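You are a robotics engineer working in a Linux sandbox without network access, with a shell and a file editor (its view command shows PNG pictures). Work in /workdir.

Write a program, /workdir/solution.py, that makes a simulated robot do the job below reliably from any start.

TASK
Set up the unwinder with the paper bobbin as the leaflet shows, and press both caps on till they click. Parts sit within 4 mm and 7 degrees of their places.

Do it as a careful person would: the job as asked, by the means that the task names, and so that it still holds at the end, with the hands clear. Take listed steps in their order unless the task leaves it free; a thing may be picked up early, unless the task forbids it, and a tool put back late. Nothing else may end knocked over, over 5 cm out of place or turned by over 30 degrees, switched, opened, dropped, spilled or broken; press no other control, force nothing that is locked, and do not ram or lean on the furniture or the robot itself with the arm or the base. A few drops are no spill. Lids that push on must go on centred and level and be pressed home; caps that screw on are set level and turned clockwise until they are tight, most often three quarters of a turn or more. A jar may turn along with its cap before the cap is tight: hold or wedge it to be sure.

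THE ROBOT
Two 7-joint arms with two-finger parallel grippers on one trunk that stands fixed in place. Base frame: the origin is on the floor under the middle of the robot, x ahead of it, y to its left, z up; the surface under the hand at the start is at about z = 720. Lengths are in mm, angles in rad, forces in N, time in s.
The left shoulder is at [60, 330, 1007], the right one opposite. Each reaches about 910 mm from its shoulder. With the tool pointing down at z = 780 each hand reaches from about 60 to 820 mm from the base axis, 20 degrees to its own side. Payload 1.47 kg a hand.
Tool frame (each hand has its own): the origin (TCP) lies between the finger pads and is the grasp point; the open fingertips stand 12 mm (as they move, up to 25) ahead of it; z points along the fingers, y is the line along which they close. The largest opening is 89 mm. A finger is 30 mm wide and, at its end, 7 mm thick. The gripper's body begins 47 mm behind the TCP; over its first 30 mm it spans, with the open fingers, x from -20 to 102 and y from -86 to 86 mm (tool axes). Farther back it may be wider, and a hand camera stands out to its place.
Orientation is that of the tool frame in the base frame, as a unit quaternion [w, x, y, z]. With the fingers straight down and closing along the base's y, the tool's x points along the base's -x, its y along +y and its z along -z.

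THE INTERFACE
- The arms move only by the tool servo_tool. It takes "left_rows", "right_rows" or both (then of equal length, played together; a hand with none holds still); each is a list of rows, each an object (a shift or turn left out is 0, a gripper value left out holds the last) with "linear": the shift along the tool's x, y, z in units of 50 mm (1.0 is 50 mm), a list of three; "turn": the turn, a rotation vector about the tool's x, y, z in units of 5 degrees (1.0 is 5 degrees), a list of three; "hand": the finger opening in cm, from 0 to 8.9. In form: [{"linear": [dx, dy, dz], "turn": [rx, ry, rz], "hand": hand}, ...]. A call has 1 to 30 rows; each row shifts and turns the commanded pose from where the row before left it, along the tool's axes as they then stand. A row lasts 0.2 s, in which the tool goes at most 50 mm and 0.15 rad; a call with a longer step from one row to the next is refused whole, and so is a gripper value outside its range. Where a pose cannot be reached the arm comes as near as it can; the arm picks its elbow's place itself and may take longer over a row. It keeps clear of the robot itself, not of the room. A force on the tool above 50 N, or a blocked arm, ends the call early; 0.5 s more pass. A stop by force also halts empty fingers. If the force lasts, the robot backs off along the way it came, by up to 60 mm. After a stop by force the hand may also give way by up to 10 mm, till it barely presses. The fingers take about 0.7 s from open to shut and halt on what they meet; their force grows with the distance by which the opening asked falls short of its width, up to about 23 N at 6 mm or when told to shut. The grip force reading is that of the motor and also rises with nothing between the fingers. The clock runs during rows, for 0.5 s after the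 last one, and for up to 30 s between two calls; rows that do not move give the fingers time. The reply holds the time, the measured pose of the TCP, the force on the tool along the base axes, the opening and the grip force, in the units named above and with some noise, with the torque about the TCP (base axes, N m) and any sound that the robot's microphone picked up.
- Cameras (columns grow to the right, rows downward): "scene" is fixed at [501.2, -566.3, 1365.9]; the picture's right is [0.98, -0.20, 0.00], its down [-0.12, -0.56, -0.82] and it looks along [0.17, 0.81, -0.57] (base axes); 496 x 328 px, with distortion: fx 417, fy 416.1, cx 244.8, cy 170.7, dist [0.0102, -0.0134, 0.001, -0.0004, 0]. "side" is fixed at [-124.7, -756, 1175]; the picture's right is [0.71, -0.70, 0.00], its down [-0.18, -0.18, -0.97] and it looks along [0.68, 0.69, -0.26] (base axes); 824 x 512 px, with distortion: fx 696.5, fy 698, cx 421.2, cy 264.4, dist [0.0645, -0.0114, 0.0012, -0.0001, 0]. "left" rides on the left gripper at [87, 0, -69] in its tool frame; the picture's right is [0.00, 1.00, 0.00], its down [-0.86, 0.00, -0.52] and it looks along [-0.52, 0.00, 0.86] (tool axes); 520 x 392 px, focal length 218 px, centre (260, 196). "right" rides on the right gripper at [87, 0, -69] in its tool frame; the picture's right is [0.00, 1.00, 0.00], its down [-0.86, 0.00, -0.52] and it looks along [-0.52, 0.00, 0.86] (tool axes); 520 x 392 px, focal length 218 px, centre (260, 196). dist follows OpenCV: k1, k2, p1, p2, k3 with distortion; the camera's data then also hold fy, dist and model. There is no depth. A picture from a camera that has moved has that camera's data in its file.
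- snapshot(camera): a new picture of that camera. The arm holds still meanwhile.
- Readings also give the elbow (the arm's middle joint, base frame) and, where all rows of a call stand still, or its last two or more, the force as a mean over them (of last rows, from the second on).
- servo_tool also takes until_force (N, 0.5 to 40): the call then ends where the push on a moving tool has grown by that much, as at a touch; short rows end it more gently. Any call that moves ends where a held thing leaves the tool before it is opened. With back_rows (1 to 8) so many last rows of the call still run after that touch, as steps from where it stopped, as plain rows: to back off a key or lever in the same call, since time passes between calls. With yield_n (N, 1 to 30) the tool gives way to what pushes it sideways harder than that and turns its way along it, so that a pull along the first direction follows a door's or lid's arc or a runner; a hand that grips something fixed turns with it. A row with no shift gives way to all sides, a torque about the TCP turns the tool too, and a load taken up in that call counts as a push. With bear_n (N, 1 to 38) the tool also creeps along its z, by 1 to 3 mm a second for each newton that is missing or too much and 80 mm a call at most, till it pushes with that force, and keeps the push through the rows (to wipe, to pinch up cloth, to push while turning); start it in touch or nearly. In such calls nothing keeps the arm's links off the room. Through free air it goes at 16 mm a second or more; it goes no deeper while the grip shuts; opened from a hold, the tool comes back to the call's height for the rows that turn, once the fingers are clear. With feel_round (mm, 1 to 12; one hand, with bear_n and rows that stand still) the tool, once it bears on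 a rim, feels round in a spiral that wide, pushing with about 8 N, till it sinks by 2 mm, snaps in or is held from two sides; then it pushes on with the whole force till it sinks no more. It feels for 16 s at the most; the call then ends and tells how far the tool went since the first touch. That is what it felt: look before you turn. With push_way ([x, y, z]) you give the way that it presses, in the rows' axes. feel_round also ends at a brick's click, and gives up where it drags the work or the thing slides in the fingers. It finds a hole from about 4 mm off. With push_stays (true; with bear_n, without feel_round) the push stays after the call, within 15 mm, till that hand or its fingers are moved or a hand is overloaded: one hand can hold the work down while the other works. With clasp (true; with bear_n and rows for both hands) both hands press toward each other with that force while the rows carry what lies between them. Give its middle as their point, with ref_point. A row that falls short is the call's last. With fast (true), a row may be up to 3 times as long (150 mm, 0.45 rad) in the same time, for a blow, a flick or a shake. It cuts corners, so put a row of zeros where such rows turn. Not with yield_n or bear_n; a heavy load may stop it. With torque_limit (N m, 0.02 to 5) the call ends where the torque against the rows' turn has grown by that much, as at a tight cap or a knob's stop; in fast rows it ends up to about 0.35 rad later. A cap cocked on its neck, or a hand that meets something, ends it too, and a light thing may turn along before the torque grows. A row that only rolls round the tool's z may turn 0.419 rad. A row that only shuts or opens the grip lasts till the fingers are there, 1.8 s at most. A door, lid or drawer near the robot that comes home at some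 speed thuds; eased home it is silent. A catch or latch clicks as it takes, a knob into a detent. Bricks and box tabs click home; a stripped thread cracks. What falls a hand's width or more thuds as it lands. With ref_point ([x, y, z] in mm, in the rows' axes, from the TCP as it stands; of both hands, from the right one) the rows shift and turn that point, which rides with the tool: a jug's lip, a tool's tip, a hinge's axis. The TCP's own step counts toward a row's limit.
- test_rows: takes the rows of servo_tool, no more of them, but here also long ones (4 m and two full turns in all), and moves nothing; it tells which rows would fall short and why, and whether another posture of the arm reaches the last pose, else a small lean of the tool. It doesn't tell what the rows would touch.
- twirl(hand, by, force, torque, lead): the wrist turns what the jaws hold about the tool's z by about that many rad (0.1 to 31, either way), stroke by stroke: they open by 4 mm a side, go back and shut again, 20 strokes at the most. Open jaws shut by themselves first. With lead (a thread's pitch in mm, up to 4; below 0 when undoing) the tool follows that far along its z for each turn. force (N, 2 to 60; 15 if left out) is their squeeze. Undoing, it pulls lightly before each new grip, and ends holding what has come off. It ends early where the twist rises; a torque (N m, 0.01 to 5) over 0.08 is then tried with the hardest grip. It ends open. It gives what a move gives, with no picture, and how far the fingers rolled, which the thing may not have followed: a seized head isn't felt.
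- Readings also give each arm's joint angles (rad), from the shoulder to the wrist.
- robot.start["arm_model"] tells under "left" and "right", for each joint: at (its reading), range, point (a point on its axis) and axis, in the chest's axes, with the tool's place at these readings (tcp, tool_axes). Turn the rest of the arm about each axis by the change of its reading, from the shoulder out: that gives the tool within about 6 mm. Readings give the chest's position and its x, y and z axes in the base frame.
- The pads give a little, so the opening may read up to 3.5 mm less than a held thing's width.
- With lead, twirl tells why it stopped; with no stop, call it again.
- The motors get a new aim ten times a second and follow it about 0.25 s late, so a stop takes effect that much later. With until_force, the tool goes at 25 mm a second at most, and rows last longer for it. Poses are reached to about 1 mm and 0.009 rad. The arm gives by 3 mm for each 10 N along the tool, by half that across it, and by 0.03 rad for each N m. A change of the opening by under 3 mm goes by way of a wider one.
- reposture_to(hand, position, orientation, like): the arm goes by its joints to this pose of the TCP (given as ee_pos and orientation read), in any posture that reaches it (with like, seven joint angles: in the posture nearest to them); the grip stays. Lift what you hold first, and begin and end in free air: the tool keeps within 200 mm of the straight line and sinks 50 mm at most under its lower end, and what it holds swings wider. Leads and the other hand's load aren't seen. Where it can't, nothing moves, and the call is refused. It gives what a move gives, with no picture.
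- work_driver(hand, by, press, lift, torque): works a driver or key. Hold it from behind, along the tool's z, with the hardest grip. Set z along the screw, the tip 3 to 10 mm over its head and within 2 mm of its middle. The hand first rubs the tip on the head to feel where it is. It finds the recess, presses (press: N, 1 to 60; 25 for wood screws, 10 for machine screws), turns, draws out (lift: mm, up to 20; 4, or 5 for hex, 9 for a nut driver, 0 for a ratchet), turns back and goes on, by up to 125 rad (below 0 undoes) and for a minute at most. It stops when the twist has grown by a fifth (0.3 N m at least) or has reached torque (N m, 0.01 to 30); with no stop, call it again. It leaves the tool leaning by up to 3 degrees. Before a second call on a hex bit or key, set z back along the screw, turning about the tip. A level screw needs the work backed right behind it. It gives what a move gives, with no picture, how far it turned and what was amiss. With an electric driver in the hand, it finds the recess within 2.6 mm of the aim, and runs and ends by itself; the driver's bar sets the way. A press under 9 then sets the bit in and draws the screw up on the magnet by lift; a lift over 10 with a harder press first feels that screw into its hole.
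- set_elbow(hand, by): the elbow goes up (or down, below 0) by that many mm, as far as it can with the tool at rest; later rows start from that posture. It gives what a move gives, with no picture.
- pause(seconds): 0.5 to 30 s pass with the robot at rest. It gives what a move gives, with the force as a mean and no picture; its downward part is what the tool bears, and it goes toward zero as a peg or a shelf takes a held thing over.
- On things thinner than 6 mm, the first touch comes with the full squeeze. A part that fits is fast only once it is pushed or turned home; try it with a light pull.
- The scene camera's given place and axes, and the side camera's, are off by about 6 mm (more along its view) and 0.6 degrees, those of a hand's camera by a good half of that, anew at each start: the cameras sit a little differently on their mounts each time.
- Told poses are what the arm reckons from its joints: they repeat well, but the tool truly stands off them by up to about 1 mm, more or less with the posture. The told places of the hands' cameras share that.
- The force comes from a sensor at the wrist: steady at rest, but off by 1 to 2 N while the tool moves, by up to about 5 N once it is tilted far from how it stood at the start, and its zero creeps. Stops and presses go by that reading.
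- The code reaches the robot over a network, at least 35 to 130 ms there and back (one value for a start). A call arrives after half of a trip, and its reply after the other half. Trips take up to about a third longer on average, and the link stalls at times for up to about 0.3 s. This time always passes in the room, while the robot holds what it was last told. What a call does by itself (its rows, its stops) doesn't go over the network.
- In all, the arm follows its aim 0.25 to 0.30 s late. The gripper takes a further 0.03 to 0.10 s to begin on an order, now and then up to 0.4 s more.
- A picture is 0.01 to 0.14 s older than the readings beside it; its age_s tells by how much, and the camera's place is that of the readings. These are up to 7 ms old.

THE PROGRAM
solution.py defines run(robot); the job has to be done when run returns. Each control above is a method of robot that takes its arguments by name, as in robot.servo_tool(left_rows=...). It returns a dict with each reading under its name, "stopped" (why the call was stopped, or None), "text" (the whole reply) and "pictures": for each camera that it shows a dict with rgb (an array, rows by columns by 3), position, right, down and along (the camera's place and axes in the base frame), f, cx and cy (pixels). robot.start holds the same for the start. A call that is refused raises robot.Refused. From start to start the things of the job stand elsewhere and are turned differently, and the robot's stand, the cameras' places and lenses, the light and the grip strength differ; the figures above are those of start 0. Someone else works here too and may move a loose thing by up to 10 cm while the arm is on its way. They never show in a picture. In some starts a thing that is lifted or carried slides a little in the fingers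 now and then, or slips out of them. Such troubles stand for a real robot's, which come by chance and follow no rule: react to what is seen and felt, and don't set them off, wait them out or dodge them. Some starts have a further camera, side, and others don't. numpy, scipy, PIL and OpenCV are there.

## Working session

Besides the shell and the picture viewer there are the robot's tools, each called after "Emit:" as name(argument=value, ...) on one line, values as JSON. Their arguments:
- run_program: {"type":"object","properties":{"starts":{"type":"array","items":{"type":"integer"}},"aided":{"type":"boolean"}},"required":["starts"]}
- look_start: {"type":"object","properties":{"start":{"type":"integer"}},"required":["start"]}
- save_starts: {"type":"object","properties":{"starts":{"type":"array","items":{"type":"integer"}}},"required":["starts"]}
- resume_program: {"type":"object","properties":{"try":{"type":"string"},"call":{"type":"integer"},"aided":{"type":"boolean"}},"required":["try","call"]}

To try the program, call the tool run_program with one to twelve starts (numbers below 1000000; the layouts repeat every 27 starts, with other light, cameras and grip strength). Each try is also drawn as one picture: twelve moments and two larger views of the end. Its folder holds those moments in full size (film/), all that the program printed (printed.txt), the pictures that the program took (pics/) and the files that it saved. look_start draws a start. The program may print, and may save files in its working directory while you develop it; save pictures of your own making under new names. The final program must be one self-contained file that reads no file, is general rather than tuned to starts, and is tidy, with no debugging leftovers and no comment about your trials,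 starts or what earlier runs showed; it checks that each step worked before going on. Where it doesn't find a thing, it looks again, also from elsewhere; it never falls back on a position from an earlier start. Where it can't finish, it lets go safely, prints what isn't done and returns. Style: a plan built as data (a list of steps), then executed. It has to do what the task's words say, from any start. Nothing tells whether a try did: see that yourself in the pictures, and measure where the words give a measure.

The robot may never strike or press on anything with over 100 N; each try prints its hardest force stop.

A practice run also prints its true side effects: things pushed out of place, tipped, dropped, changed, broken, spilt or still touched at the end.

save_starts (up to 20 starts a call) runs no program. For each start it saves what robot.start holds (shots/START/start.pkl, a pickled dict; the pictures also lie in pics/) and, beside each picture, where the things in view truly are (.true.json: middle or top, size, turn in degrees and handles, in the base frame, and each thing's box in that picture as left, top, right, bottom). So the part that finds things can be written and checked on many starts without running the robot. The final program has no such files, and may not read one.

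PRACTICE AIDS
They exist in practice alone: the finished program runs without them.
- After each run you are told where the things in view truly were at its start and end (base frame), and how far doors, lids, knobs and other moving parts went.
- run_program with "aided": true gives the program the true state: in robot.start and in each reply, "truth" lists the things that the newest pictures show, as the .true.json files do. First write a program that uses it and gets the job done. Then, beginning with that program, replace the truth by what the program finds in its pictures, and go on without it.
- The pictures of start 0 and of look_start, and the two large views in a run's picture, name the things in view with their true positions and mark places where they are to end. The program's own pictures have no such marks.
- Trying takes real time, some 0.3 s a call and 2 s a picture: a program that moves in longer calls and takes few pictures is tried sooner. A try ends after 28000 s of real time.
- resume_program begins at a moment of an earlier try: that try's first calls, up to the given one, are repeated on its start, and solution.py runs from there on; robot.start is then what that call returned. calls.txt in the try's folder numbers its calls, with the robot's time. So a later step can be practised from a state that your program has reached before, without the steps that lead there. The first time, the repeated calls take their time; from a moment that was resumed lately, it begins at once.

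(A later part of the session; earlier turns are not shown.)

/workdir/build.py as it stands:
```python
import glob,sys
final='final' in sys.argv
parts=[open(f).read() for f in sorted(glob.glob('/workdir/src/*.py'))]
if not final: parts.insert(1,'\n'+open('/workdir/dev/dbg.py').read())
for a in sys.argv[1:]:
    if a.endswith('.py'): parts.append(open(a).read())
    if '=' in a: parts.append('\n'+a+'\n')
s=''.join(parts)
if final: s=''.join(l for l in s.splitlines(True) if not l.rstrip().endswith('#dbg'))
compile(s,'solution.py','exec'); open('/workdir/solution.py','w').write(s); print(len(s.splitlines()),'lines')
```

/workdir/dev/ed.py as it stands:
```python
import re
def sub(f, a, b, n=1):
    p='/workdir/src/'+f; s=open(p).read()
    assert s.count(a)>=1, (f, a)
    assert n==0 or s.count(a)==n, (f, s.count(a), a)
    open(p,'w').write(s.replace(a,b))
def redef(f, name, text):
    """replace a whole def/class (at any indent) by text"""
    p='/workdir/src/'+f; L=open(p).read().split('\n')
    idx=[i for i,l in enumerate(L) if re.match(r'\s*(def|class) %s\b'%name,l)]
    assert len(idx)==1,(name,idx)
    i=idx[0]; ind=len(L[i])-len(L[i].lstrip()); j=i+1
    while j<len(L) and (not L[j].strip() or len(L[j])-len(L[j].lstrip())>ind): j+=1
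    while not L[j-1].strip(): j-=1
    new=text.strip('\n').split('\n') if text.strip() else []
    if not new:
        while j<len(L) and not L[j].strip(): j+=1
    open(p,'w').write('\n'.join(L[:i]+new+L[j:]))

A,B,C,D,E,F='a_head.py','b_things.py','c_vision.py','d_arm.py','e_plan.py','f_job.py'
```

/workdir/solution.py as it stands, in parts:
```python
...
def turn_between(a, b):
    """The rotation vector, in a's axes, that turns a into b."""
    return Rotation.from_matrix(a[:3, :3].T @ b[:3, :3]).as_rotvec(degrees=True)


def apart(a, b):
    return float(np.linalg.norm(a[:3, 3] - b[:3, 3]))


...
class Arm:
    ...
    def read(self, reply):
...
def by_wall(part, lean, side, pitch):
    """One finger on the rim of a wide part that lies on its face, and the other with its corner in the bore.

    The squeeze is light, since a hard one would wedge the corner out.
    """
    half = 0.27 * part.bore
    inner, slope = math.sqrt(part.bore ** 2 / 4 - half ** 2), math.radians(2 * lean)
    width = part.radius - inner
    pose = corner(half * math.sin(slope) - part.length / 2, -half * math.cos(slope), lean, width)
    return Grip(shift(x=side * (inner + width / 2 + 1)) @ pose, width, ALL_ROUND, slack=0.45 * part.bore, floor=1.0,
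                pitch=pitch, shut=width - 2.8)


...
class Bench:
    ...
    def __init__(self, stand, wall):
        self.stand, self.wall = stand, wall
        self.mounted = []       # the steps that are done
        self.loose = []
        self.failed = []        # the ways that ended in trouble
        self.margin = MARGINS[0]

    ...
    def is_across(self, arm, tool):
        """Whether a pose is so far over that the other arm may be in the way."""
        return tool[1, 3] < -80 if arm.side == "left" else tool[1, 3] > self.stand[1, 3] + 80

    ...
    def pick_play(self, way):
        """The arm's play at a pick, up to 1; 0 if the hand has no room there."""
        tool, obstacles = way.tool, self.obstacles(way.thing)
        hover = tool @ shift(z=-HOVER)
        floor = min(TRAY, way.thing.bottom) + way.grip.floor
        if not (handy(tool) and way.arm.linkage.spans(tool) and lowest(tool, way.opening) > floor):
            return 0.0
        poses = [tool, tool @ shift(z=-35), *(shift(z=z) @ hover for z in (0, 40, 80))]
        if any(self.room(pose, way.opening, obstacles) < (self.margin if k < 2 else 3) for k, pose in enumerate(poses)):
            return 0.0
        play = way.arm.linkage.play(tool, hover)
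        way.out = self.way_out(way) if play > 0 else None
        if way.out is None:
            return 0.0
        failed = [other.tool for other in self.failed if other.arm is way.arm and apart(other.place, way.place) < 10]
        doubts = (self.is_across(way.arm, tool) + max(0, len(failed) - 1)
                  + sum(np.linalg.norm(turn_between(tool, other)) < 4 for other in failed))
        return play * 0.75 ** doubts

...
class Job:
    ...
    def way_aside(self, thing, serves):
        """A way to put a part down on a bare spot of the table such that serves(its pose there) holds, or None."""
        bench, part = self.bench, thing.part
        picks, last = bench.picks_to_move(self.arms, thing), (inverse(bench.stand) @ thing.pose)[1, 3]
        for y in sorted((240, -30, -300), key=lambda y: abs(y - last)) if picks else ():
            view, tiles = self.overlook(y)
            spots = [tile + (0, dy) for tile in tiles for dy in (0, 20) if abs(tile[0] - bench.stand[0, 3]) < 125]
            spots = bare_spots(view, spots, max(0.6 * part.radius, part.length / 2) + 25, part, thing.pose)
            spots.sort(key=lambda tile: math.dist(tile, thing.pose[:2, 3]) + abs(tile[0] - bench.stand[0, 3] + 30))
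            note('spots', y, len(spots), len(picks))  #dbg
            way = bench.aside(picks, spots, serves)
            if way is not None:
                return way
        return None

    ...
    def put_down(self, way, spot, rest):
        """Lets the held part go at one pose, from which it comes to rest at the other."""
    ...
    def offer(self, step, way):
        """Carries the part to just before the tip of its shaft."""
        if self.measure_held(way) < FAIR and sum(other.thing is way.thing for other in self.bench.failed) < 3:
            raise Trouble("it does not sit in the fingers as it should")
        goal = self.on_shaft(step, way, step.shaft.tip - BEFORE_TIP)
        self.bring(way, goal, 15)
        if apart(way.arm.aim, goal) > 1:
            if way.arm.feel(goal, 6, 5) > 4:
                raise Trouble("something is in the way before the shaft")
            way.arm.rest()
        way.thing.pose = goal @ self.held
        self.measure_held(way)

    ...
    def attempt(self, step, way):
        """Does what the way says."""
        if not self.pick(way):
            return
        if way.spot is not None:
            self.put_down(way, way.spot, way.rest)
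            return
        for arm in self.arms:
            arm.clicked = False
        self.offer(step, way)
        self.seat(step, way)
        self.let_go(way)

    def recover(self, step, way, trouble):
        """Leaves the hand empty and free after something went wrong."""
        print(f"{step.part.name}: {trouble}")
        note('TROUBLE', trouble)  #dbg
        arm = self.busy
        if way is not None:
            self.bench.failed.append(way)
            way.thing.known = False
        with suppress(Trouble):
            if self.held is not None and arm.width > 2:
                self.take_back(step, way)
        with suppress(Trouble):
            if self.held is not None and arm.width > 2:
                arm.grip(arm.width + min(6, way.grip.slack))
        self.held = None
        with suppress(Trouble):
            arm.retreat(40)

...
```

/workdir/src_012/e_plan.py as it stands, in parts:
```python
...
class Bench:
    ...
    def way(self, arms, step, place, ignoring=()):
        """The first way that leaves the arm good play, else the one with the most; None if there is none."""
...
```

View /workdir/m1.png

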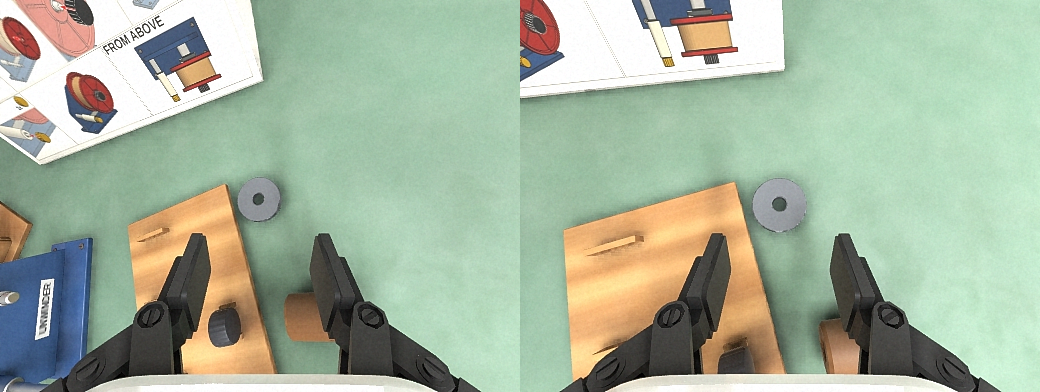

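```bash
cd /workdir; cat > /tmp/e.py <<'EOF'
exec(open('/workdir/dev/ed.py').read())
sub(E,"    The squeeze is light, since a hard one would wedge the corner out.","    In a narrow bore the squeeze is light, since a hard one would wedge the corner out.")
sub(E,"pitch=pitch, shut=width - 2.8)","pitch=pitch, shut=part.radius - 0.64 * part.bore)")
sub(E,"self.failed = []        # the ways that ended in trouble","self.tried = []         # the ways that ended in trouble or only moved a part")
sub(E,"""        failed = [other.tool for other in self.failed if other.arm is way.arm and apart(other.place, way.place) < 10]
        doubts = (self.is_across(way.arm, tool) + max(0, len(failed) - 1)
                  + sum(np.linalg.norm(turn_between(tool, other)) < 4 for other in failed))
""","""        tried = [other.tool for other in self.tried if other.arm is way.arm and apart(other.place, way.place) < 10]
        doubts = (self.is_across(way.arm, tool) + max(0, len(tried) - 1)
                  + sum(np.linalg.norm(turn_between(tool, other)) < (28 if way.thing.flat else 4) for other in tried))
""")
sub(F,"for other in self.bench.failed) < 3","for other in self.bench.tried) < 3")
sub(F,"self.bench.failed.append(way)","self.bench.tried.append(way)")
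sub(F,"""            self.put_down(way, way.spot, way.rest)
""","""            self.put_down(way, way.spot, way.rest)
            self.bench.tried.append(way)
""")
sub(F,"max(0.6 * part.radius, part.length / 2) + 25","max(min(part.radius, 33), part.length / 2) + 25")
EOF
python3 /tmp/e.py; grep -n "failed" src/*; grep -n "^DROP\|^ROLL" runs/026_start130/solution.py; cat src/c_vision.py
```

```text
199:ROLL = 0
200:DROP = {}   # step index -> chance of a forced drop (practice only)
284:ROLLER = Part("guide roller", "white", 24.2, 62.2, 10, 0.5)
1870:DROP={0:.35,1:.35,2:.35,3:.35,4:.35,5:.35,6:.35,7:.35}
1872:ROLL=0.2


# ---------------------------------------------------------------- seeing

SATURATED = math.log(255)


def pixels_at(image, where, how=cv2.INTER_LINEAR):
    where = np.asarray(where, np.float32)
    return cv2.remap(image, where[..., 0], where[..., 1], how, borderMode=cv2.BORDER_REPLICATE)


def colour_of_table(tints, last):
    """The middle of the tints that are like the table's last one. At first the greenest are taken for the table."""
    if last is None:
        purple = tints[:, 0] + tints[:, 1]
        last = np.median(tints[purple <= np.percentile(purple, 25)], axis=0)
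    alike = np.abs(tints - last)[:, :2].max(1) < 0.08
    return np.median(tints[alike], axis=0) if alike.sum() > 8000 else last


class View:
    """A hand camera's picture, with the tool's pose and opening at that time."""

    def __init__(self, picture, tool, width, mount=MOUNT, table_colour=None):
        self.tool, self.width, self.mount = tool, width, mount
        self.focal = picture["f"]
        self.centre = np.array([picture["cx"], picture["cy"]]) - 0.5
        self.size = np.array(picture["rgb"].shape[1::-1])
        rgb = cv2.GaussianBlur(picture["rgb"][..., :3].astype(np.float32), (0, 0), 0.6)
        self.logs = red, green, blue = cv2.split(np.log(rgb + 6))
        self.tint = np.dstack([red - green, blue - green, green])
        gripper = np.zeros(rgb.shape[:2], np.uint8)
        for solid in fingers(width) + PALM:
            corners = carry(inverse(mount), solid.skin)
            corners = self.project(corners[corners[:, 2] > 20]).round().astype(np.int32)
            cv2.fillConvexPoly(gripper, cv2.convexHull(corners), 1)
        self.free = (1 - cv2.dilate(gripper, np.ones((5, 5), np.uint8))).astype(np.float32)
        self.table_colour = colour_of_table(self.tint[self.free > 0], table_colour)
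        rgb *= max(1.0, 135 / math.exp(self.table_colour[2]))
        self.channels = rgb @ np.array([[0.3, 0.3, 0.3], [1, -1, 0], [0.5, 0.5, -1]], np.float32).T
        self.maps = {"dark": np.clip(2.2 - 0.45 * np.log(rgb.mean(2) + 10), 0, 1) * 1.5}

    @property
    def camera(self):
        return self.tool @ self.mount

    def project(self, points):
        """Pixels of points given in the camera's frame."""
        return points[..., :2] / np.maximum(points[..., 2:], 1) * self.focal + self.centre

    def inside(self, where):
        return ((where > 4) & (where < self.size - 5)).all(-1)

    def at_height(self, pixel, z):
        eye = self.camera[:3, 3]
        ray = self.camera[:3, :3] @ np.r_[(pixel - self.centre) / self.focal, 1]
        return eye + ray * (z - eye[2]) / ray[2]

    def odds(self, mean, spread):
        """How well each pixel suits a colour. A channel that is at its limit may truly be higher."""
        redder, bluer, bright = np.float32(mean) + self.table_colour
        red, green, blue = self.logs
        green = np.where(green > SATURATED, np.maximum(green, blue - bluer), green)
        red = np.where(red > SATURATED, np.maximum(red, green + redder), red)
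        misses = (red - green - redder, blue - green - bluer, green - bright)
        squares = sum((miss / width) ** 2 for miss, width in zip(misses, spread))
        return (1 + squares / 5) ** -4 / math.sqrt(math.prod(spread))

    def colour(self, name):
        """For each pixel, the chance that it has that colour."""
        if name not in self.maps:
            odds = {other: self.odds(*colour) for other, colour in COLOURS.items()}
            total = sum(odds.values()) + 0.005
            self.maps.update({other: odds[other] / (total - odds.get(ALIKE.get(other), 0)) for other in odds})
        return self.maps[name]

    def edges(self, where, normals, reach, colour=None, brightness=1.0):
        """How far along each normal the edge lies, and how strong it is.

        With a colour it is where that colour ends, otherwise any change, brightness counting as told.
        """
        steps = np.arange(-reach - 1, reach + 1.01, 0.25)
        lines = where[:, None] + steps[:, None] * normals[:, None]
        along = normals[:, None, ::-1] * (1, -1)
        image = self.channels if colour is None else self.colour(colour)
        profile = sum(pixels_at(image, lines + k * along, cv2.INTER_CUBIC) for k in (-1, 0, 1)) / 3
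        change, steps = profile[:, 4:] - profile[:, :-4], steps[2:-2]
        if colour is None:
            change[..., 0] *= np.reshape(brightness, (-1, 1))
            change = np.linalg.norm(change, axis=2)
        else:
            change = 50 * np.maximum(-change, 0)
        peaks = (change[:, 1:-1] >= change[:, :-2]) & (change[:, 1:-1] > change[:, 2:])
        merit = peaks * np.sqrt(change[:, 1:-1]) * np.exp(-0.5 * (steps[1:-1] / reach) ** 2)
        best, rows = merit.argmax(1) + 1, np.arange(len(where))
        before, top, after = (change[rows, best + k] for k in (-1, 0, 1))
        between = np.clip(0.5 * (before - after) / np.minimum(before - 2 * top + after, -1e-6), -1, 1)
        return steps[best] + 0.25 * between, np.where(merit.max(1) > 0, top, 0)


def outline_points(view, solid, seen, spacing):
    """Points of a solid's outline, in its own frame, and their outward normals in the picture.

    seen is the solid's pose in the camera's frame.
    """
    ends = solid.outline(inverse(seen)[:3, 3])
    flat = view.project(carry(seen, ends))
    ways = flat[:, 1] - flat[:, 0]
    lengths = np.clip(np.linalg.norm(ways, axis=1), 1e-6, 900)
    run = np.cumsum(lengths)
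    marks = np.arange(spacing / 2, run[-1] if len(run) else 0, spacing)
    i = np.searchsorted(run, marks)
    points = ends[i, 1] + ((run[i] - marks) / lengths[i])[:, None] * (ends[i, 0] - ends[i, 1])
    normals = ways[i, ::-1] * (1, -1) / np.linalg.norm(ways[i], axis=1, keepdims=True)
    outward = flat[i, 0] - flat.mean((0, 1))
    return points, normals * np.sign((outward * normals).sum(1, keepdims=True))


class Outline:
    """Some solids in one view. seen(x) gives their pose in the camera's frame for the unknowns x."""

    def __init__(self, view, solids, colour, seen, others=()):
        self.view, self.solids, self.colour, self.seen = view, solids, colour, seen
        self.screens = [(solid, inverse(view.mount)) for solid in fingers(view.width) + PALM]
        self.screens += [(solid, inverse(view.camera) @ pose) for solid, pose in others]

    def shown(self, points, screens=()):
        """Which points, given in the camera's frame, nothing hides."""
        keep = self.view.inside(self.view.project(points))
        for solid, pose in [*self.screens, *screens]:
            back = inverse(pose)
            keep &= ~solid.hides(back[:3, 3], carry(back, points), 1.0)
        return keep

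    def measure(self, x, reach):
        rough, seen, found = reach > 4, self.seen(x), []
        for solid in self.solids:
            if rough and solid.shiny:
                continue
            points, normals = outline_points(self.view, solid, seen, 2.5)
            keep = self.shown(carry(seen, points), [(other, seen) for other in self.solids if other is not solid])
            found.append(np.c_[points, normals, np.full(len(points), 0.08 if solid.shiny else 0.5)][keep])
        found = np.concatenate(found)
        return found[:, :3], found[:, 3:5], (self.colour if rough else None), found[:, 5]


class FingerOutline:
    """The open fingers in one view. seen(x) gives the tool's pose in the camera's frame."""

    def __init__(self, view, seen):
        self.view, self.seen = view, seen

    def measure(self, x, reach):
        points, along, out = finger_marks(self.view.width)
        flat, ahead, outside = (self.view.project(carry(self.seen(x), points + d)) for d in (0, along, out))
        normals = (ahead - flat)[:, ::-1] * (1, -1)
        normals *= np.sign(((outside - flat) * normals).sum(1, keepdims=True))
        return points, normals / np.linalg.norm(normals, axis=1, keepdims=True), ("dark" if reach > 3 else None), 1.0


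def fit(outlines, start, spread, reaches):
    """Changes the unknowns until the outlines lie on the pictures' edges.

    spread tells how well each is known beforehand. Gives them with the share of points that agree.
    """
    start = np.array(start, float)
    x, pull = start.copy(), (0.6 / np.array(spread, float)) ** 2
    agreeing = []
    for reach in reaches:
        slopes, misses, strengths = [], [], []
        for outline in outlines:
            points, normals, colour, brightness = outline.measure(x, reach)
            if len(points):
                flat, *moved = (outline.view.project(carry(outline.seen(x + step), points))
                                for step in np.r_[[0 * x], 0.01 * np.eye(len(x))])
                miss, strength = outline.view.edges(flat, normals, reach, colour, brightness)
                slopes.append((((np.array(moved) - flat) * normals).sum(2) / 0.01).T)
                misses.append(miss)
                strengths.append(strength)
        if sum(map(len, misses)) < 10:
            return start, 0.0
        slope, miss, strength = map(np.concatenate, (slopes, misses, strengths))
        step = np.zeros(len(x))
        for scale in (reach, reach / 2, reach / 3, reach / 4):
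            weight = np.clip(strength / 8, 0, 1) ** 2 / (1 + ((miss - slope @ step) / scale) ** 2) ** 2
            step = np.linalg.solve(slope.T @ (weight[:, None] * slope) + np.diag(pull),
                                   slope.T @ (weight * miss) - pull * (x - start))
        x = x + step
        agreeing = (np.abs(miss - slope @ step) < 0.8) & (strength > 4)
    return x, float(np.mean(agreeing))


def attitudes(part, widest=90, pitches=(0,)):
    """The yaws and pitches to try in a search for a part."""
    fine = 5 if part.radius > 40 else 9
    return [(yaw, pitch) for pitch in pitches for yaw in
            (np.arange(-widest, widest + 1, fine) if pitch == 0 else np.arange(0, 360 if pitch < 90 else 1, 3 * fine))]


def search(view, part, level, tiles, turns):
    """Likely poses of a part whose lowest point is at a level, turned by one of the (yaw, pitch) pairs.

    tiles are the middles (x, y) of the 40 mm squares to look in.
    """
    colour = cv2.GaussianBlur(view.colour(part.colour), (0, 0), 1.0)
    soft = cv2.GaussianBlur(view.channels, (0, 0), 0.8) * np.float32([0.7, 1, 1])
    back = inverse(view.camera)
    grid = np.array([(x, y, 0) for x in np.arange(-19, 20, 2.5) for y in np.arange(-19, 20, 2.5)])
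    patch = cv2.blur(colour * view.free, (7, 7))
    found = []
    for x, y in tiles:
        probes = view.project(carry(back, grid + (x, y, level + part.radius)))[None]
        if (pixels_at(patch, probes) * view.inside(probes)).max() < 0.2:
            continue
        for yaw, pitch in turns:
            pose = standing(x, y, level + part.height(pitch), yaw, pitch)
            seen = back @ pose
            spacing = (2 * part.radius + part.length) * view.focal / max(seen[2, 3], 50) / 20
            points, normals = outline_points(view, part.solid, seen, spacing)
            flat = view.project(carry(seen, points) + (grid @ back[:3, :3].T)[:, None])
            shown = view.inside(flat) * pixels_at(view.free, flat)
            inner, core = flat - 2.5 * normals, (flat + flat.mean(1, keepdims=True)) / 2
            step = np.linalg.norm(pixels_at(soft, flat - 1.7 * normals) - pixels_at(soft, flat + 1.7 * normals), axis=2)
            merit = (2 * step / (step + 12) + np.sqrt(pixels_at(colour, core) * pixels_at(colour, inner))) / 3
            merit = (merit * shown).sum(1) / np.maximum(shown.sum(1), 0.75 * len(points))
            found.append((merit.max(), shift(*grid[merit.argmax()]) @ pose))
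    poses = []
    for _, pose in sorted(found, key=lambda entry: -entry[0]):
        if len(poses) < 25 and all(apart(pose, other) > 8 or abs(pose[:3, 1] @ other[:3, 1]) < 0.94 for other in poses):
            poses.append(pose)
    return poses


def settle(views, part, pose, others=(), free=False, reaches=(3, 3, 2, 2, 1.5)):
    """The pose of a part that best fits the views near the given one, and how well it fits, up to 1.

    Unless it is free, the part only slides and turns on its level.
    """
    def moved(x):
        return shift(*pose[:3, 3] + x[:3]) @ turn(*x[3:]) @ shift(*-pose[:3, 3]) @ pose

    outlines = [Outline(view, [part.solid], part.colour, lambda x, back=inverse(view.camera): back @ moved(x), others)
                for view in views]
    x, _ = fit(outlines, np.zeros(6), (8, 8, 4, 8, 8, 15) if free else (8, 8, 0.15, 0.01, 0.01, 15), reaches)
    qualities = sorted(support(outline, x) * filled(outline, part, x) for outline in outlines)
    return moved(x), qualities[-2:][0]


def support(outline, x):
    """How well edges bear an outline out on all of its sides, up to 1."""
    points, normals, _, _ = outline.measure(x, 2)
    if len(points) < 10:
        return 0.0
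    miss, strength = outline.view.edges(outline.view.project(carry(outline.seen(x), points)), normals, 2, None, 0.7)
    agreement = strength ** 2 / (strength ** 2 + 25) * np.exp(-0.5 * (miss / 0.8) ** 2)
    main = np.linalg.eigh(normals.T @ normals)[1].T
    weights = np.clip(np.r_[main, -main] @ normals.T - 0.6, 0, 1)
    return float(np.prod((weights @ agreement + 0.03) / (weights.sum(1) + 0.2)) ** 0.35)


def filled(outline, part, x):
    """How well the colour inside a part's outline suits the part, up to 1."""
    points = carry(outline.seen(x), part.filling)
    shown = outline.shown(points)
    if shown.mean() < 0.25:
        return 0.0
    colour = pixels_at(outline.view.colour(part.colour), outline.view.project(points[shown])[None])
    return min(1.0, float(np.sqrt(colour).mean()) / 0.7)


def locate(view, part, level, tiles, turns, others=()):
    """The distinct poses in which a part may rest on a level, with their fit, the best first."""
    found = [settle([view], part, pose, others, free=abs(pose[2, 1]) > 0.1)
             for pose in search(view, part, level, tiles, turns)]
    poses = []
    for pose, quality in sorted(found, key=lambda entry: -entry[1]):
        if all(apart(pose, other) > max(25, 0.8 * part.radius) for other, _ in poses):
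            poses.append((pose, quality))
    return poses


def resting(part, pose, level):
    """The nearest pose in which a part rests on its rim or on a face."""
    x, y, _, yaw, pitch = place_of(pose)
    pitch = 90 * round(pitch / 90)
    return standing(x, y, level + part.height(pitch), yaw, pitch)


def pin_down(views, part, guesses, others):
    """A part's pose from several views and some guesses at it, and how well it fits, up to 1.

    A pose in which it rests level on the table or a tray is preferred to one that fits about as well.
    """
    found = [settle(views, part, guess, others, True, reaches) for guess in guesses
             for reaches in ((3, 3, 3, 2, 2, 1.5), (9, 6, 4, 3, 2, 2, 1.5))]
    pose, best = max(found, key=lambda entry: entry[1])
    roughs = guesses + [rough for rough, quality in found if quality >= 0.6 * best]
    found = [settle(views, part, resting(part, rough, level), others) for rough in roughs
             for level in (TRAY, TABLE) if apart(resting(part, rough, level), rough) < 6]
    sunk = carry(pose, part.solid.points)[:, 2].min() < TABLE - 2.5
    return max([(pose, (0.4 if sunk else 0.8) * best), *found], key=lambda entry: entry[1])


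def round_about(pose):
    return [pose[:2, 3] + (x, y) for x in (-20, 20) for y in (-20, 20)]


def hollowness(view, part, pose):
    """How strongly a view speaks for a cap's hole being in its +y face; below zero if it speaks against."""
    eye = carry(inverse(pose), view.camera[:3, 3])
    rings = [[(r * math.cos(angle), math.copysign(part.length / 2, eye[1]), r * math.sin(angle))
              for angle in np.arange(0, 6.2, 0.4)] for r in part.radius * np.array([0.06, 0.16, 0.26, 0.62])]
    flat = view.project(carry(inverse(view.camera) @ pose, rings))
    *middle, rest = pixels_at(view.tint, flat)[..., 2]
    darker = min(np.percentile(np.median(rest) - np.array(middle), 85), 0.6)
    return float((darker - 0.15) * (eye[1] / np.linalg.norm(eye)) ** 3 * pixels_at(view.free, flat).min())


def right_way_round(views, part, pose):
    """The pose, turned end for end if the views show that a cap's hole is in its other face."""
    wrong = part.cap and sum(hollowness(view, part, pose) for view in views) < -0.005
    return pose @ turn(z=180) if wrong else pose


def silhouette(view, solid, pose):
    flat = view.project(carry(inverse(view.camera) @ pose, solid.points))
    mask = np.zeros(view.free.shape, np.uint8)
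    return cv2.fillConvexPoly(mask, cv2.convexHull(np.clip(16 * flat, -1e5, 1e5).astype(np.int32)), 1, shift=4)


def stand_guess(view):
    """The stand's rough place (x, y, z, yaw) from the largest blue patch, or None."""
    blue = view.colour("blue") * view.free
    count, _, stats, middles = cv2.connectedComponentsWithStats((blue > 0.5).astype(np.uint8))
    if count < 2 or stats[1:, 4].max() < 600:
        return None
    middle = view.at_height(middles[1 + stats[1:, 4].argmax()], TABLE + 30)
    gain = (blue - 0.4) * view.free

    def merit(place):
        return gain[sum(silhouette(view, solid, standing(*place)) for solid in STAND_BODY) > 0].sum()

    def climb(place):
        for size in (8, 4, 2, 1):
            steps = [sign * size * axis for axis in np.eye(4)[[0, 1, 3]] for sign in (-1, 1)]
            while merit(better := max((place + step for step in steps), key=merit)) > merit(place):
                place = better
        return place

    return max((climb(np.array([middle[0] + 25, middle[1] - 20, TABLE, yaw])) for yaw in (-40, 0, 40)), key=merit)


def calibrate(views, place):
    """The stand's place and the camera's true mount from several views of the stand and the fingers."""
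    outlines = []
    for view in views:
        outlines.append(FingerOutline(view, lambda x: inverse(MOUNT @ nudge(x[4:]))))
        outlines.append(Outline(view, STAND, "blue", lambda x, tool=view.tool:
                                inverse(tool @ MOUNT @ nudge(x[4:])) @ standing(*x[:4])))
    x, share = fit(outlines, np.r_[place, np.zeros(6)], (30, 30, 0.4, 10, 2, 2, 3, 0.12, 0.12, 0.12),
                   (16, 16, 12, 8, 6, 4, 3, 2, 2, 2))
    return x[:4], MOUNT @ nudge(x[4:]), share


def wall_beside(view, stand):
    """The y at which the table ends on the left of the stand, or as far as it is seen."""
    ys = np.arange(stand[1, 3] + 100, stand[1, 3] + 800, 4)
    points = np.array([(x, y, TABLE) for y in ys for x in stand[0, 3] + np.arange(-120, 180, 10)])
    flat = view.project(carry(inverse(view.camera), points)).reshape(len(ys), -1, 2)
    green = (pixels_at(view.colour("green"), flat) * view.inside(flat)).mean(1)
    return float(ys[np.cumsum(green - 0.3).argmax()])


def refit(view, part, pose, spread, starts, others=()):
    """A part's pose near the given one, tried from several nudges of it, and how well it fits, up to 1."""
    outline = Outline(view, [part.solid], part.colour, lambda x: inverse(view.camera) @ pose @ nudge(x), others)
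    found = []
    for start in starts:
        x, _ = fit([outline], start, spread, (4, 4, 3, 2, 2, 1.5))
        found.append((support(outline, x) * filled(outline, part, x), x))
    quality, x = max(found, key=lambda entry: entry[0] / (1 + np.abs(entry[1]).sum() / 100))
    return pose @ nudge(x), quality


def seen_in_hand(view, part, expected, on_faces, others):
    """The pose of a held part that may have slid from the expected one, and how well it fits, up to 1."""
    if on_faces:
        pace = min(5.5, part.radius / 5)
        slides = [(pace * x, 0, pace * z, 0, 0, 0) for x in range(-3, 4) for z in range(-3, 2)]
        return refit(view, part, expected, (3, 0.5, 3, 1, 0.01, 1), [np.zeros(6), *slides], others)
    tips, spread = ((0,), 0.3) if part.cap else ((-20, -10, 0, 10, 20), 4)
    slides = [(0, y, z, tip, 0, 0) for y in (-4, 0, 4) for z in (-9, -6, -3, 0) for tip in tips]
    seen, quality = refit(view, part, expected, (0.4, 3, 3, spread, 0.01, 1), slides, others)
    # One view tells distance poorly, and a part does not slide along its level axis.
    ray, axis = (seen - view.camera)[:3, 3], expected[:3, 1]
    return shift(*-ray * ((seen - expected)[:3, 3] @ axis) / (ray @ axis)) @ seen, quality


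def bare_spots(view, spots, radius, part, pose):
    """The spots (x, y) round which nothing but the table is seen, or a part that lies flat on it."""
    bare = view.colour("green") * view.free
    if apart(resting(part, pose, TABLE), pose) < 2:
        bare = np.maximum(bare, cv2.dilate(silhouette(view, part.solid, pose), np.ones((7, 7), np.uint8)))
    disc = np.array([(r * math.cos(a), r * math.sin(a), TABLE) for r in np.linspace(0, radius, 6) for a in np.arange(0, 6.3, 0.2)])
    flat = view.project(carry(inverse(view.camera), [disc + (x, y, 0) for x, y in spots]))
    shares = (pixels_at(bare, flat) * view.inside(flat) > 0.3).mean(1)
    return [spot for spot, share in zip(spots, shares) if share > 0.985]
```

```bash
cd /workdir; python3 build.py "DROP={0:.35,1:.35,2:.35,3:.35,4:.35,5:.35,6:.35,7:.35}" "ROLL=0.2"
```

```text
1874 lines
```

Emit:
run_program(starts=[130,0,132], aided=true)

```text
start 130: the program ran to its end; ended at 830 s after 451 calls; force stops 0; side effects: none; picture: runs/027_start130/film.png
truly, at the start (base frame, mm): brake disc middle [650.0, 365.0, 752.0], turned 177.0 degrees; side flange middle [747.0, 396.0, 787.0], turned 177.0 degrees; wooden hub middle [664.0, 6.0, 746.0], turned -116.0 degrees; paper bobbin middle [794.0, 6.0, 777.0], turned -116.0 degrees; side flange middle [743.0, 326.0, 787.0], turned 177.0 degrees; guide roller middle [595.0, 368.0, 740.0], turned 177.0 degrees; axle cap middle [722.0, -73.0, 742.0], turned 84.0 degrees; pin cap middle [657.0, -75.0, 738.0], turned -45.0 degrees
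truly, at the end (base frame, mm): brake disc middle [705.0, 201.0, 824.0], turned 1.0 degrees; side flange middle [705.0, 137.0, 825.0], turned 3.0 degrees; wooden hub middle [705.0, 165.0, 824.0], turned 0.0 degrees; paper bobbin middle [705.0, 165.0, 823.0], turned -180.0 degrees; side flange middle [705.0, 192.0, 825.0], turned -180.0 degrees; guide roller middle [845.0, 122.0, 732.0], turned -172.0 degrees; axle cap middle [705.0, 122.0, 825.0], turned -180.0 degrees; pin cap middle [657.0, -75.0, 738.0], turned -42.0 degrees; orange packet middle [655.0, -400.0, 728.0], turned -6.0 degrees
truly, parts that move: brown mailer left inner wall turns from 90 (shut) to 0 (open) degrees: 0 at the start, 0 to 0 on the way, 0 at the end; brown mailer left wall top turns from 90 (shut) to 0 (open) degrees: 0 at the start, 0 to 0 on the way, 0 at the end; brown mailer left outer wall turns from 90 (shut) to 0 (open) degrees: -0 at the start, -0 to -0 on the way, -0 at the end; brown mailer left back ear turns from 90 (shut) to 0 (open) degrees: 0 at the start, 0 to 0 on the way, 0 at the end
paper bobbin: dropped on purpose
axle cap: dropped on purpose
guide roller: dropped on purpose
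guide roller: the fingers met something on their way to it
Stopped: the guide roller lies where no hand can take it. Not put on: guide roller, pin cap.

start 0: the program ran to its end; ended at 2252 s after 1165 calls; force stops 0; side effects: none; picture: runs/027_start0/film.png
truly, at the start (base frame, mm): brake disc middle [686.0, 424.0, 752.0], turned 151.0 degrees; side flange middle [786.0, 409.0, 787.0], turned 151.0 degrees; wooden hub middle [584.0, -6.0, 746.0], turned -107.0 degrees; paper bobbin middle [712.0, 15.0, 777.0], turned -107.0 degrees; side flange middle [752.0, 347.0, 787.0], turned 151.0 degrees; guide roller middle [638.0, 451.0, 740.0], turned 151.0 degrees; axle cap middle [654.0, -75.0, 742.0], turned 93.0 degrees; pin cap middle [590.0, -87.0, 738.0], turned -36.0 degrees; bobbin cradle middle [665.0, -26.0, 730.0], turned -78.0 degrees
truly, at the end (base frame, mm): brake disc middle [705.0, 151.0, 825.0], turned 180.0 degrees; side flange middle [705.0, 88.0, 824.0], turned 180.0 degrees; wooden hub middle [705.0, 115.0, 824.0], turned 0.0 degrees; paper bobbin middle [705.0, 116.0, 824.0], turned 0.0 degrees; side flange middle [705.0, 142.0, 825.0], turned 0.0 degrees; guide roller middle [638.0, 451.0, 740.0], turned 151.0 degrees; axle cap middle [664.0, 121.0, 735.0], turned -25.0 degrees; pin cap middle [589.0, -93.0, 739.0], turned 5.0 degrees; orange packet middle [655.0, -450.0, 728.0], turned -6.0 degrees
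truly, parts that move: brown mailer left inner wall turns from 90 (shut) to 0 (open) degrees: 0 at the start, 0 to 0 on the way, 0 at the end; brown mailer left wall top turns from 90 (shut) to 0 (open) degrees: 0 at the start, 0 to 0 on the way, 0 at the end; brown mailer left outer wall turns from 90 (shut) to 0 (open) degrees: -0 at the start, -0 to -0 on the way, -0 at the end; brown mailer left front ear turns from 90 (shut) to 0 (open) degrees: -0 at the start, -0 to -0 on the way, -0 at the end; brown mailer left back ear turns from 90 (shut) to 0 (open) degrees: 0 at the start, 0 to 0 on the way, 0 at the end
brake disc: dropped on purpose
brake disc: it is not between the fingers
side flange: dropped on purpose
side flange: it slipped out of the fingers
side flange: it slipped out of the fingers
side flange: it slipped out of the fingers
side flange: it slipped out of the fingers
paper bobbin: dropped on purpose
side flange: it slipped out of the fingers
axle cap: dropped on purpose
Stopped: the axle cap lies where no hand can take it. Not put on: axle cap, guide roller, pin cap.

start 132: the program ran to its end; ended at 1560 s after 822 calls; force stops 0; side effects: none; picture: runs/027_start132/film.png
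truly, at the start (base frame, mm): brake disc middle [628.0, 253.0, 752.0], turned -167.0 degrees; side flange middle [713.0, 308.0, 787.0], turned -167.0 degrees; wooden hub middle [602.0, -137.0, 746.0], turned -100.0 degrees; paper bobbin middle [727.0, -100.0, 777.0], turned -100.0 degrees; side flange middle [729.0, 240.0, 787.0], turned -167.0 degrees; guide roller middle [575.0, 240.0, 740.0], turned -167.0 degrees; axle cap middle [680.0, -196.0, 742.0], turned 100.0 degrees; pin cap middle [618.0, -216.0, 738.0], turned -29.0 degrees; flange rack middle [672.0, 263.0, 739.0], turned -77.0 degrees
truly, at the end (base frame, mm): brake disc middle [705.0, 51.0, 825.0], turned 180.0 degrees; side flange middle [705.0, -12.0, 825.0], turned 0.0 degrees; wooden hub middle [705.0, 15.0, 824.0], turned 0.0 degrees; paper bobbin middle [705.0, 16.0, 823.0], turned 180.0 degrees; side flange middle [705.0, 42.0, 824.0], turned 180.0 degrees; guide roller middle [613.0, 15.0, 782.0], turned 0.0 degrees; axle cap middle [705.0, -28.0, 825.0], turned 0.0 degrees; pin cap middle [613.0, -25.0, 782.0], turned 0.0 degrees; flange rack middle [671.0, 265.0, 739.0], turned -77.0 degrees
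truly, parts that move: brown mailer left inner wall turns from 90 (shut) to 0 (open) degrees: 0 at the start, 0 to 0 on the way, 0 at the end; brown mailer left wall top turns from 90 (shut) to 0 (open) degrees: 0 at the start, 0 to 0 on the way, 0 at the end; brown mailer left outer wall turns from 90 (shut) to 0 (open) degrees: -0 at the start, -0 to -0 on the way, -0 at the end; brown mailer left back ear turns from 90 (shut) to 0 (open) degrees: 0 at the start, 0 to 0 on the way, 0 at the end; brown mailer left front ear turns from 90 (shut) to 0 (open) degrees: -0 at the start, -0 to -0 on the way, -0 at the end; brown mailer left lid wing turns from 90 (shut) to 0 (open) degrees: 0 at the start, 0 to 0 on the way, 0 at the end
side flange: dropped on purpose
side flange: it slipped out of the fingers
paper bobbin: dropped on purpose
paper bobbin: the right arm did not get where it was sent
side flange: dropped on purpose
side flange: the fingers met something on their way to it
side flange: the fingers met something on their way to it
side flange: the fingers met something on their way to it
```

```bash
cd /workdir; cat dev/slips.py; python3 dev/slips.py 020 024 2>&1 | cut -c1-220 | tail -30; W=200 dev/lg 027_start130 | tail -22
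```

```text
import glob,re,sys,numpy as np
for f in sorted(sum((glob.glob('runs/%s*/log.txt'%r) for r in sys.argv[1:]),[])):
    L=open(f).read().split('\n'); part=None; ig=None
    for i,l in enumerate(L):
        m=re.search(r'hover (.*?) (left|right)',l)
        if m: part=m.group(1)
        if 'gripped' in l: tg=float(l.split()[0]); ig=i; pg=re.search(r'\[(.*?)\]',L[i-1]).group(1)
        if ig and 'TROUBLE' in l and ('not between' in l or 'slipped' in l):
            if any('DROP' in x for x in L[ig:i]): continue
            ks=[j for j in range(ig-1,i) if '   . ' in L[j] and (j==ig-1 or float(re.search(r' w ([\d.]+)',L[j]).group(1))>3 and 'left the' not in L[j])]
            k=max(ks)
            nxt=[x for x in L[k+1:i+1] if '   . ' in x]
            if not nxt: continue
            n=nxt[0]
            print(f[5:17],part[:10].ljust(10),'grip',pg,'| ok %.1f'%(float(L[k].split()[0])-tg),'| lost %.1f'%(float(n.split()[0])-tg),re.search(r'\[(.*?)\]',n).group(1),re.search(r'row \d+',n).group(0) if 'row' in n else 'END', 'thud' if 'thud' in n else '')
020_start200 side flang grip 764.7 485.4 834.1 | ok 3.4 | lost 11.7 682.1 110.1 888.1 END 
020_start202 wooden hub grip  646.3 -145.1  758.  | ok 3.6 | lost 7.5 701.4 -10.4 835.4 row 10 
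020_start203 side flang grip 733.3 438.1 835.6 | ok 3.4 | lost 9.7 682.5 159.6 888.9 END thud
020_start206 guide roll grip 665.4 390.5 758.1 | ok 3.4 | lost 7.5 660.7 380.1 911.4 row 8 
020_start206 guide roll grip 664.8 390.9 762.8 | ok 1.8 | lost 3.4 664.4 390.8 807.6 END 
020_start211 side flang grip 722.4 327.1 836.  | ok 3.5 | lost 9.4 683.7 109.2 889.9 END 
020_start211 pin cap    grip 656.8 -85.1 758.5 | ok 3.6 | lost 7.0 606.1  96.8 803.1 row 12 
024_start122 axle cap   grip  649.6 -117.6  757.3 | ok 3.6 | lost 8.1 694.4 146.9 835.8 row 16 
 648.5 snap axle cap 14 0.79 [ 3.1 -0.3 -0.5] True
 653.4 seated axle cap [-0.  -0.8 -0.3] [2.1 0.  0.9] 0.77
 665.9 hover guide roller left [  0.   -0.  -92.6] 35 [596.7 368.8 740.   -2.4   0. ] [-0.4  0.9  0.1] [0.  0.  0.2] 0.84 true [-1.7 -0.9  0. ] (0, 0, 0)
 674.5 gripped 23.0 24.2 [ 0.3 -0.4 -1.2]
 677.9 in hand [ 0.2 -0.   0.8] [-0.  -0.  -0.4] 0.89 true [-1.5 -1.3 -1.3]
 677.9 route 72.51 77.54
 677.9 DROP guide roller 18 19
 684.9 TROUBLE dropped on purpose
 684.9 route 80.16 116.91
 693.3 seated guide roller [0. 0. 0.] [0. 0. 0.] 0.0
 702.3 seated guide roller [ 0.  -1.3 -0. ] [13.9  0.  -0.1] 0.0
 709.5 seated guide roller [ 0.   3.1 -0. ] [0. 0. 0.] 0.0
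 715.7   cand guide roller (([843.9, 121.7, 745.1,  20.9,  21.4]), 0.66) (([889.4, -50.7, 755.6, 102.4,  52.3]), 0.45) (([903.5, -61.9, 736.1,  -3.7,  -0. ]), 0.25)
 743.1 examine guide roller 4 [848.  122.2 732.3   8.3  -0. ] 0.79 true [-3.   0.3 -0.3] 90 
 755.4 spots -30 0 1
 761.6 spots -300 55 1
 770.1 spots 240 44 1
 777.5 hover guide roller left [ 41.5 -52.6  38.3] 0.0 [846.7 121.3 734.5   7.8  -0.6] [-1.3 -0.9  2.2] [-0.6  0.  -0.4] 0.72 true [-1.5  1.  -2.5] (0, 0, 30)
 785.5 TROUBLE the fingers met something on their way to it
 790.7 not arrived [-0.7  2.6  0.8] [ 0.6 -0.  -0.2]
 815.7 examine guide roller 4 [ 848.   122.   732.4 -171.6    0. ] 0.78 true [ 3.  -0.5 -0.4] 90 
 815.7 GIVE UP the guide roller lies where no hand can take it
```

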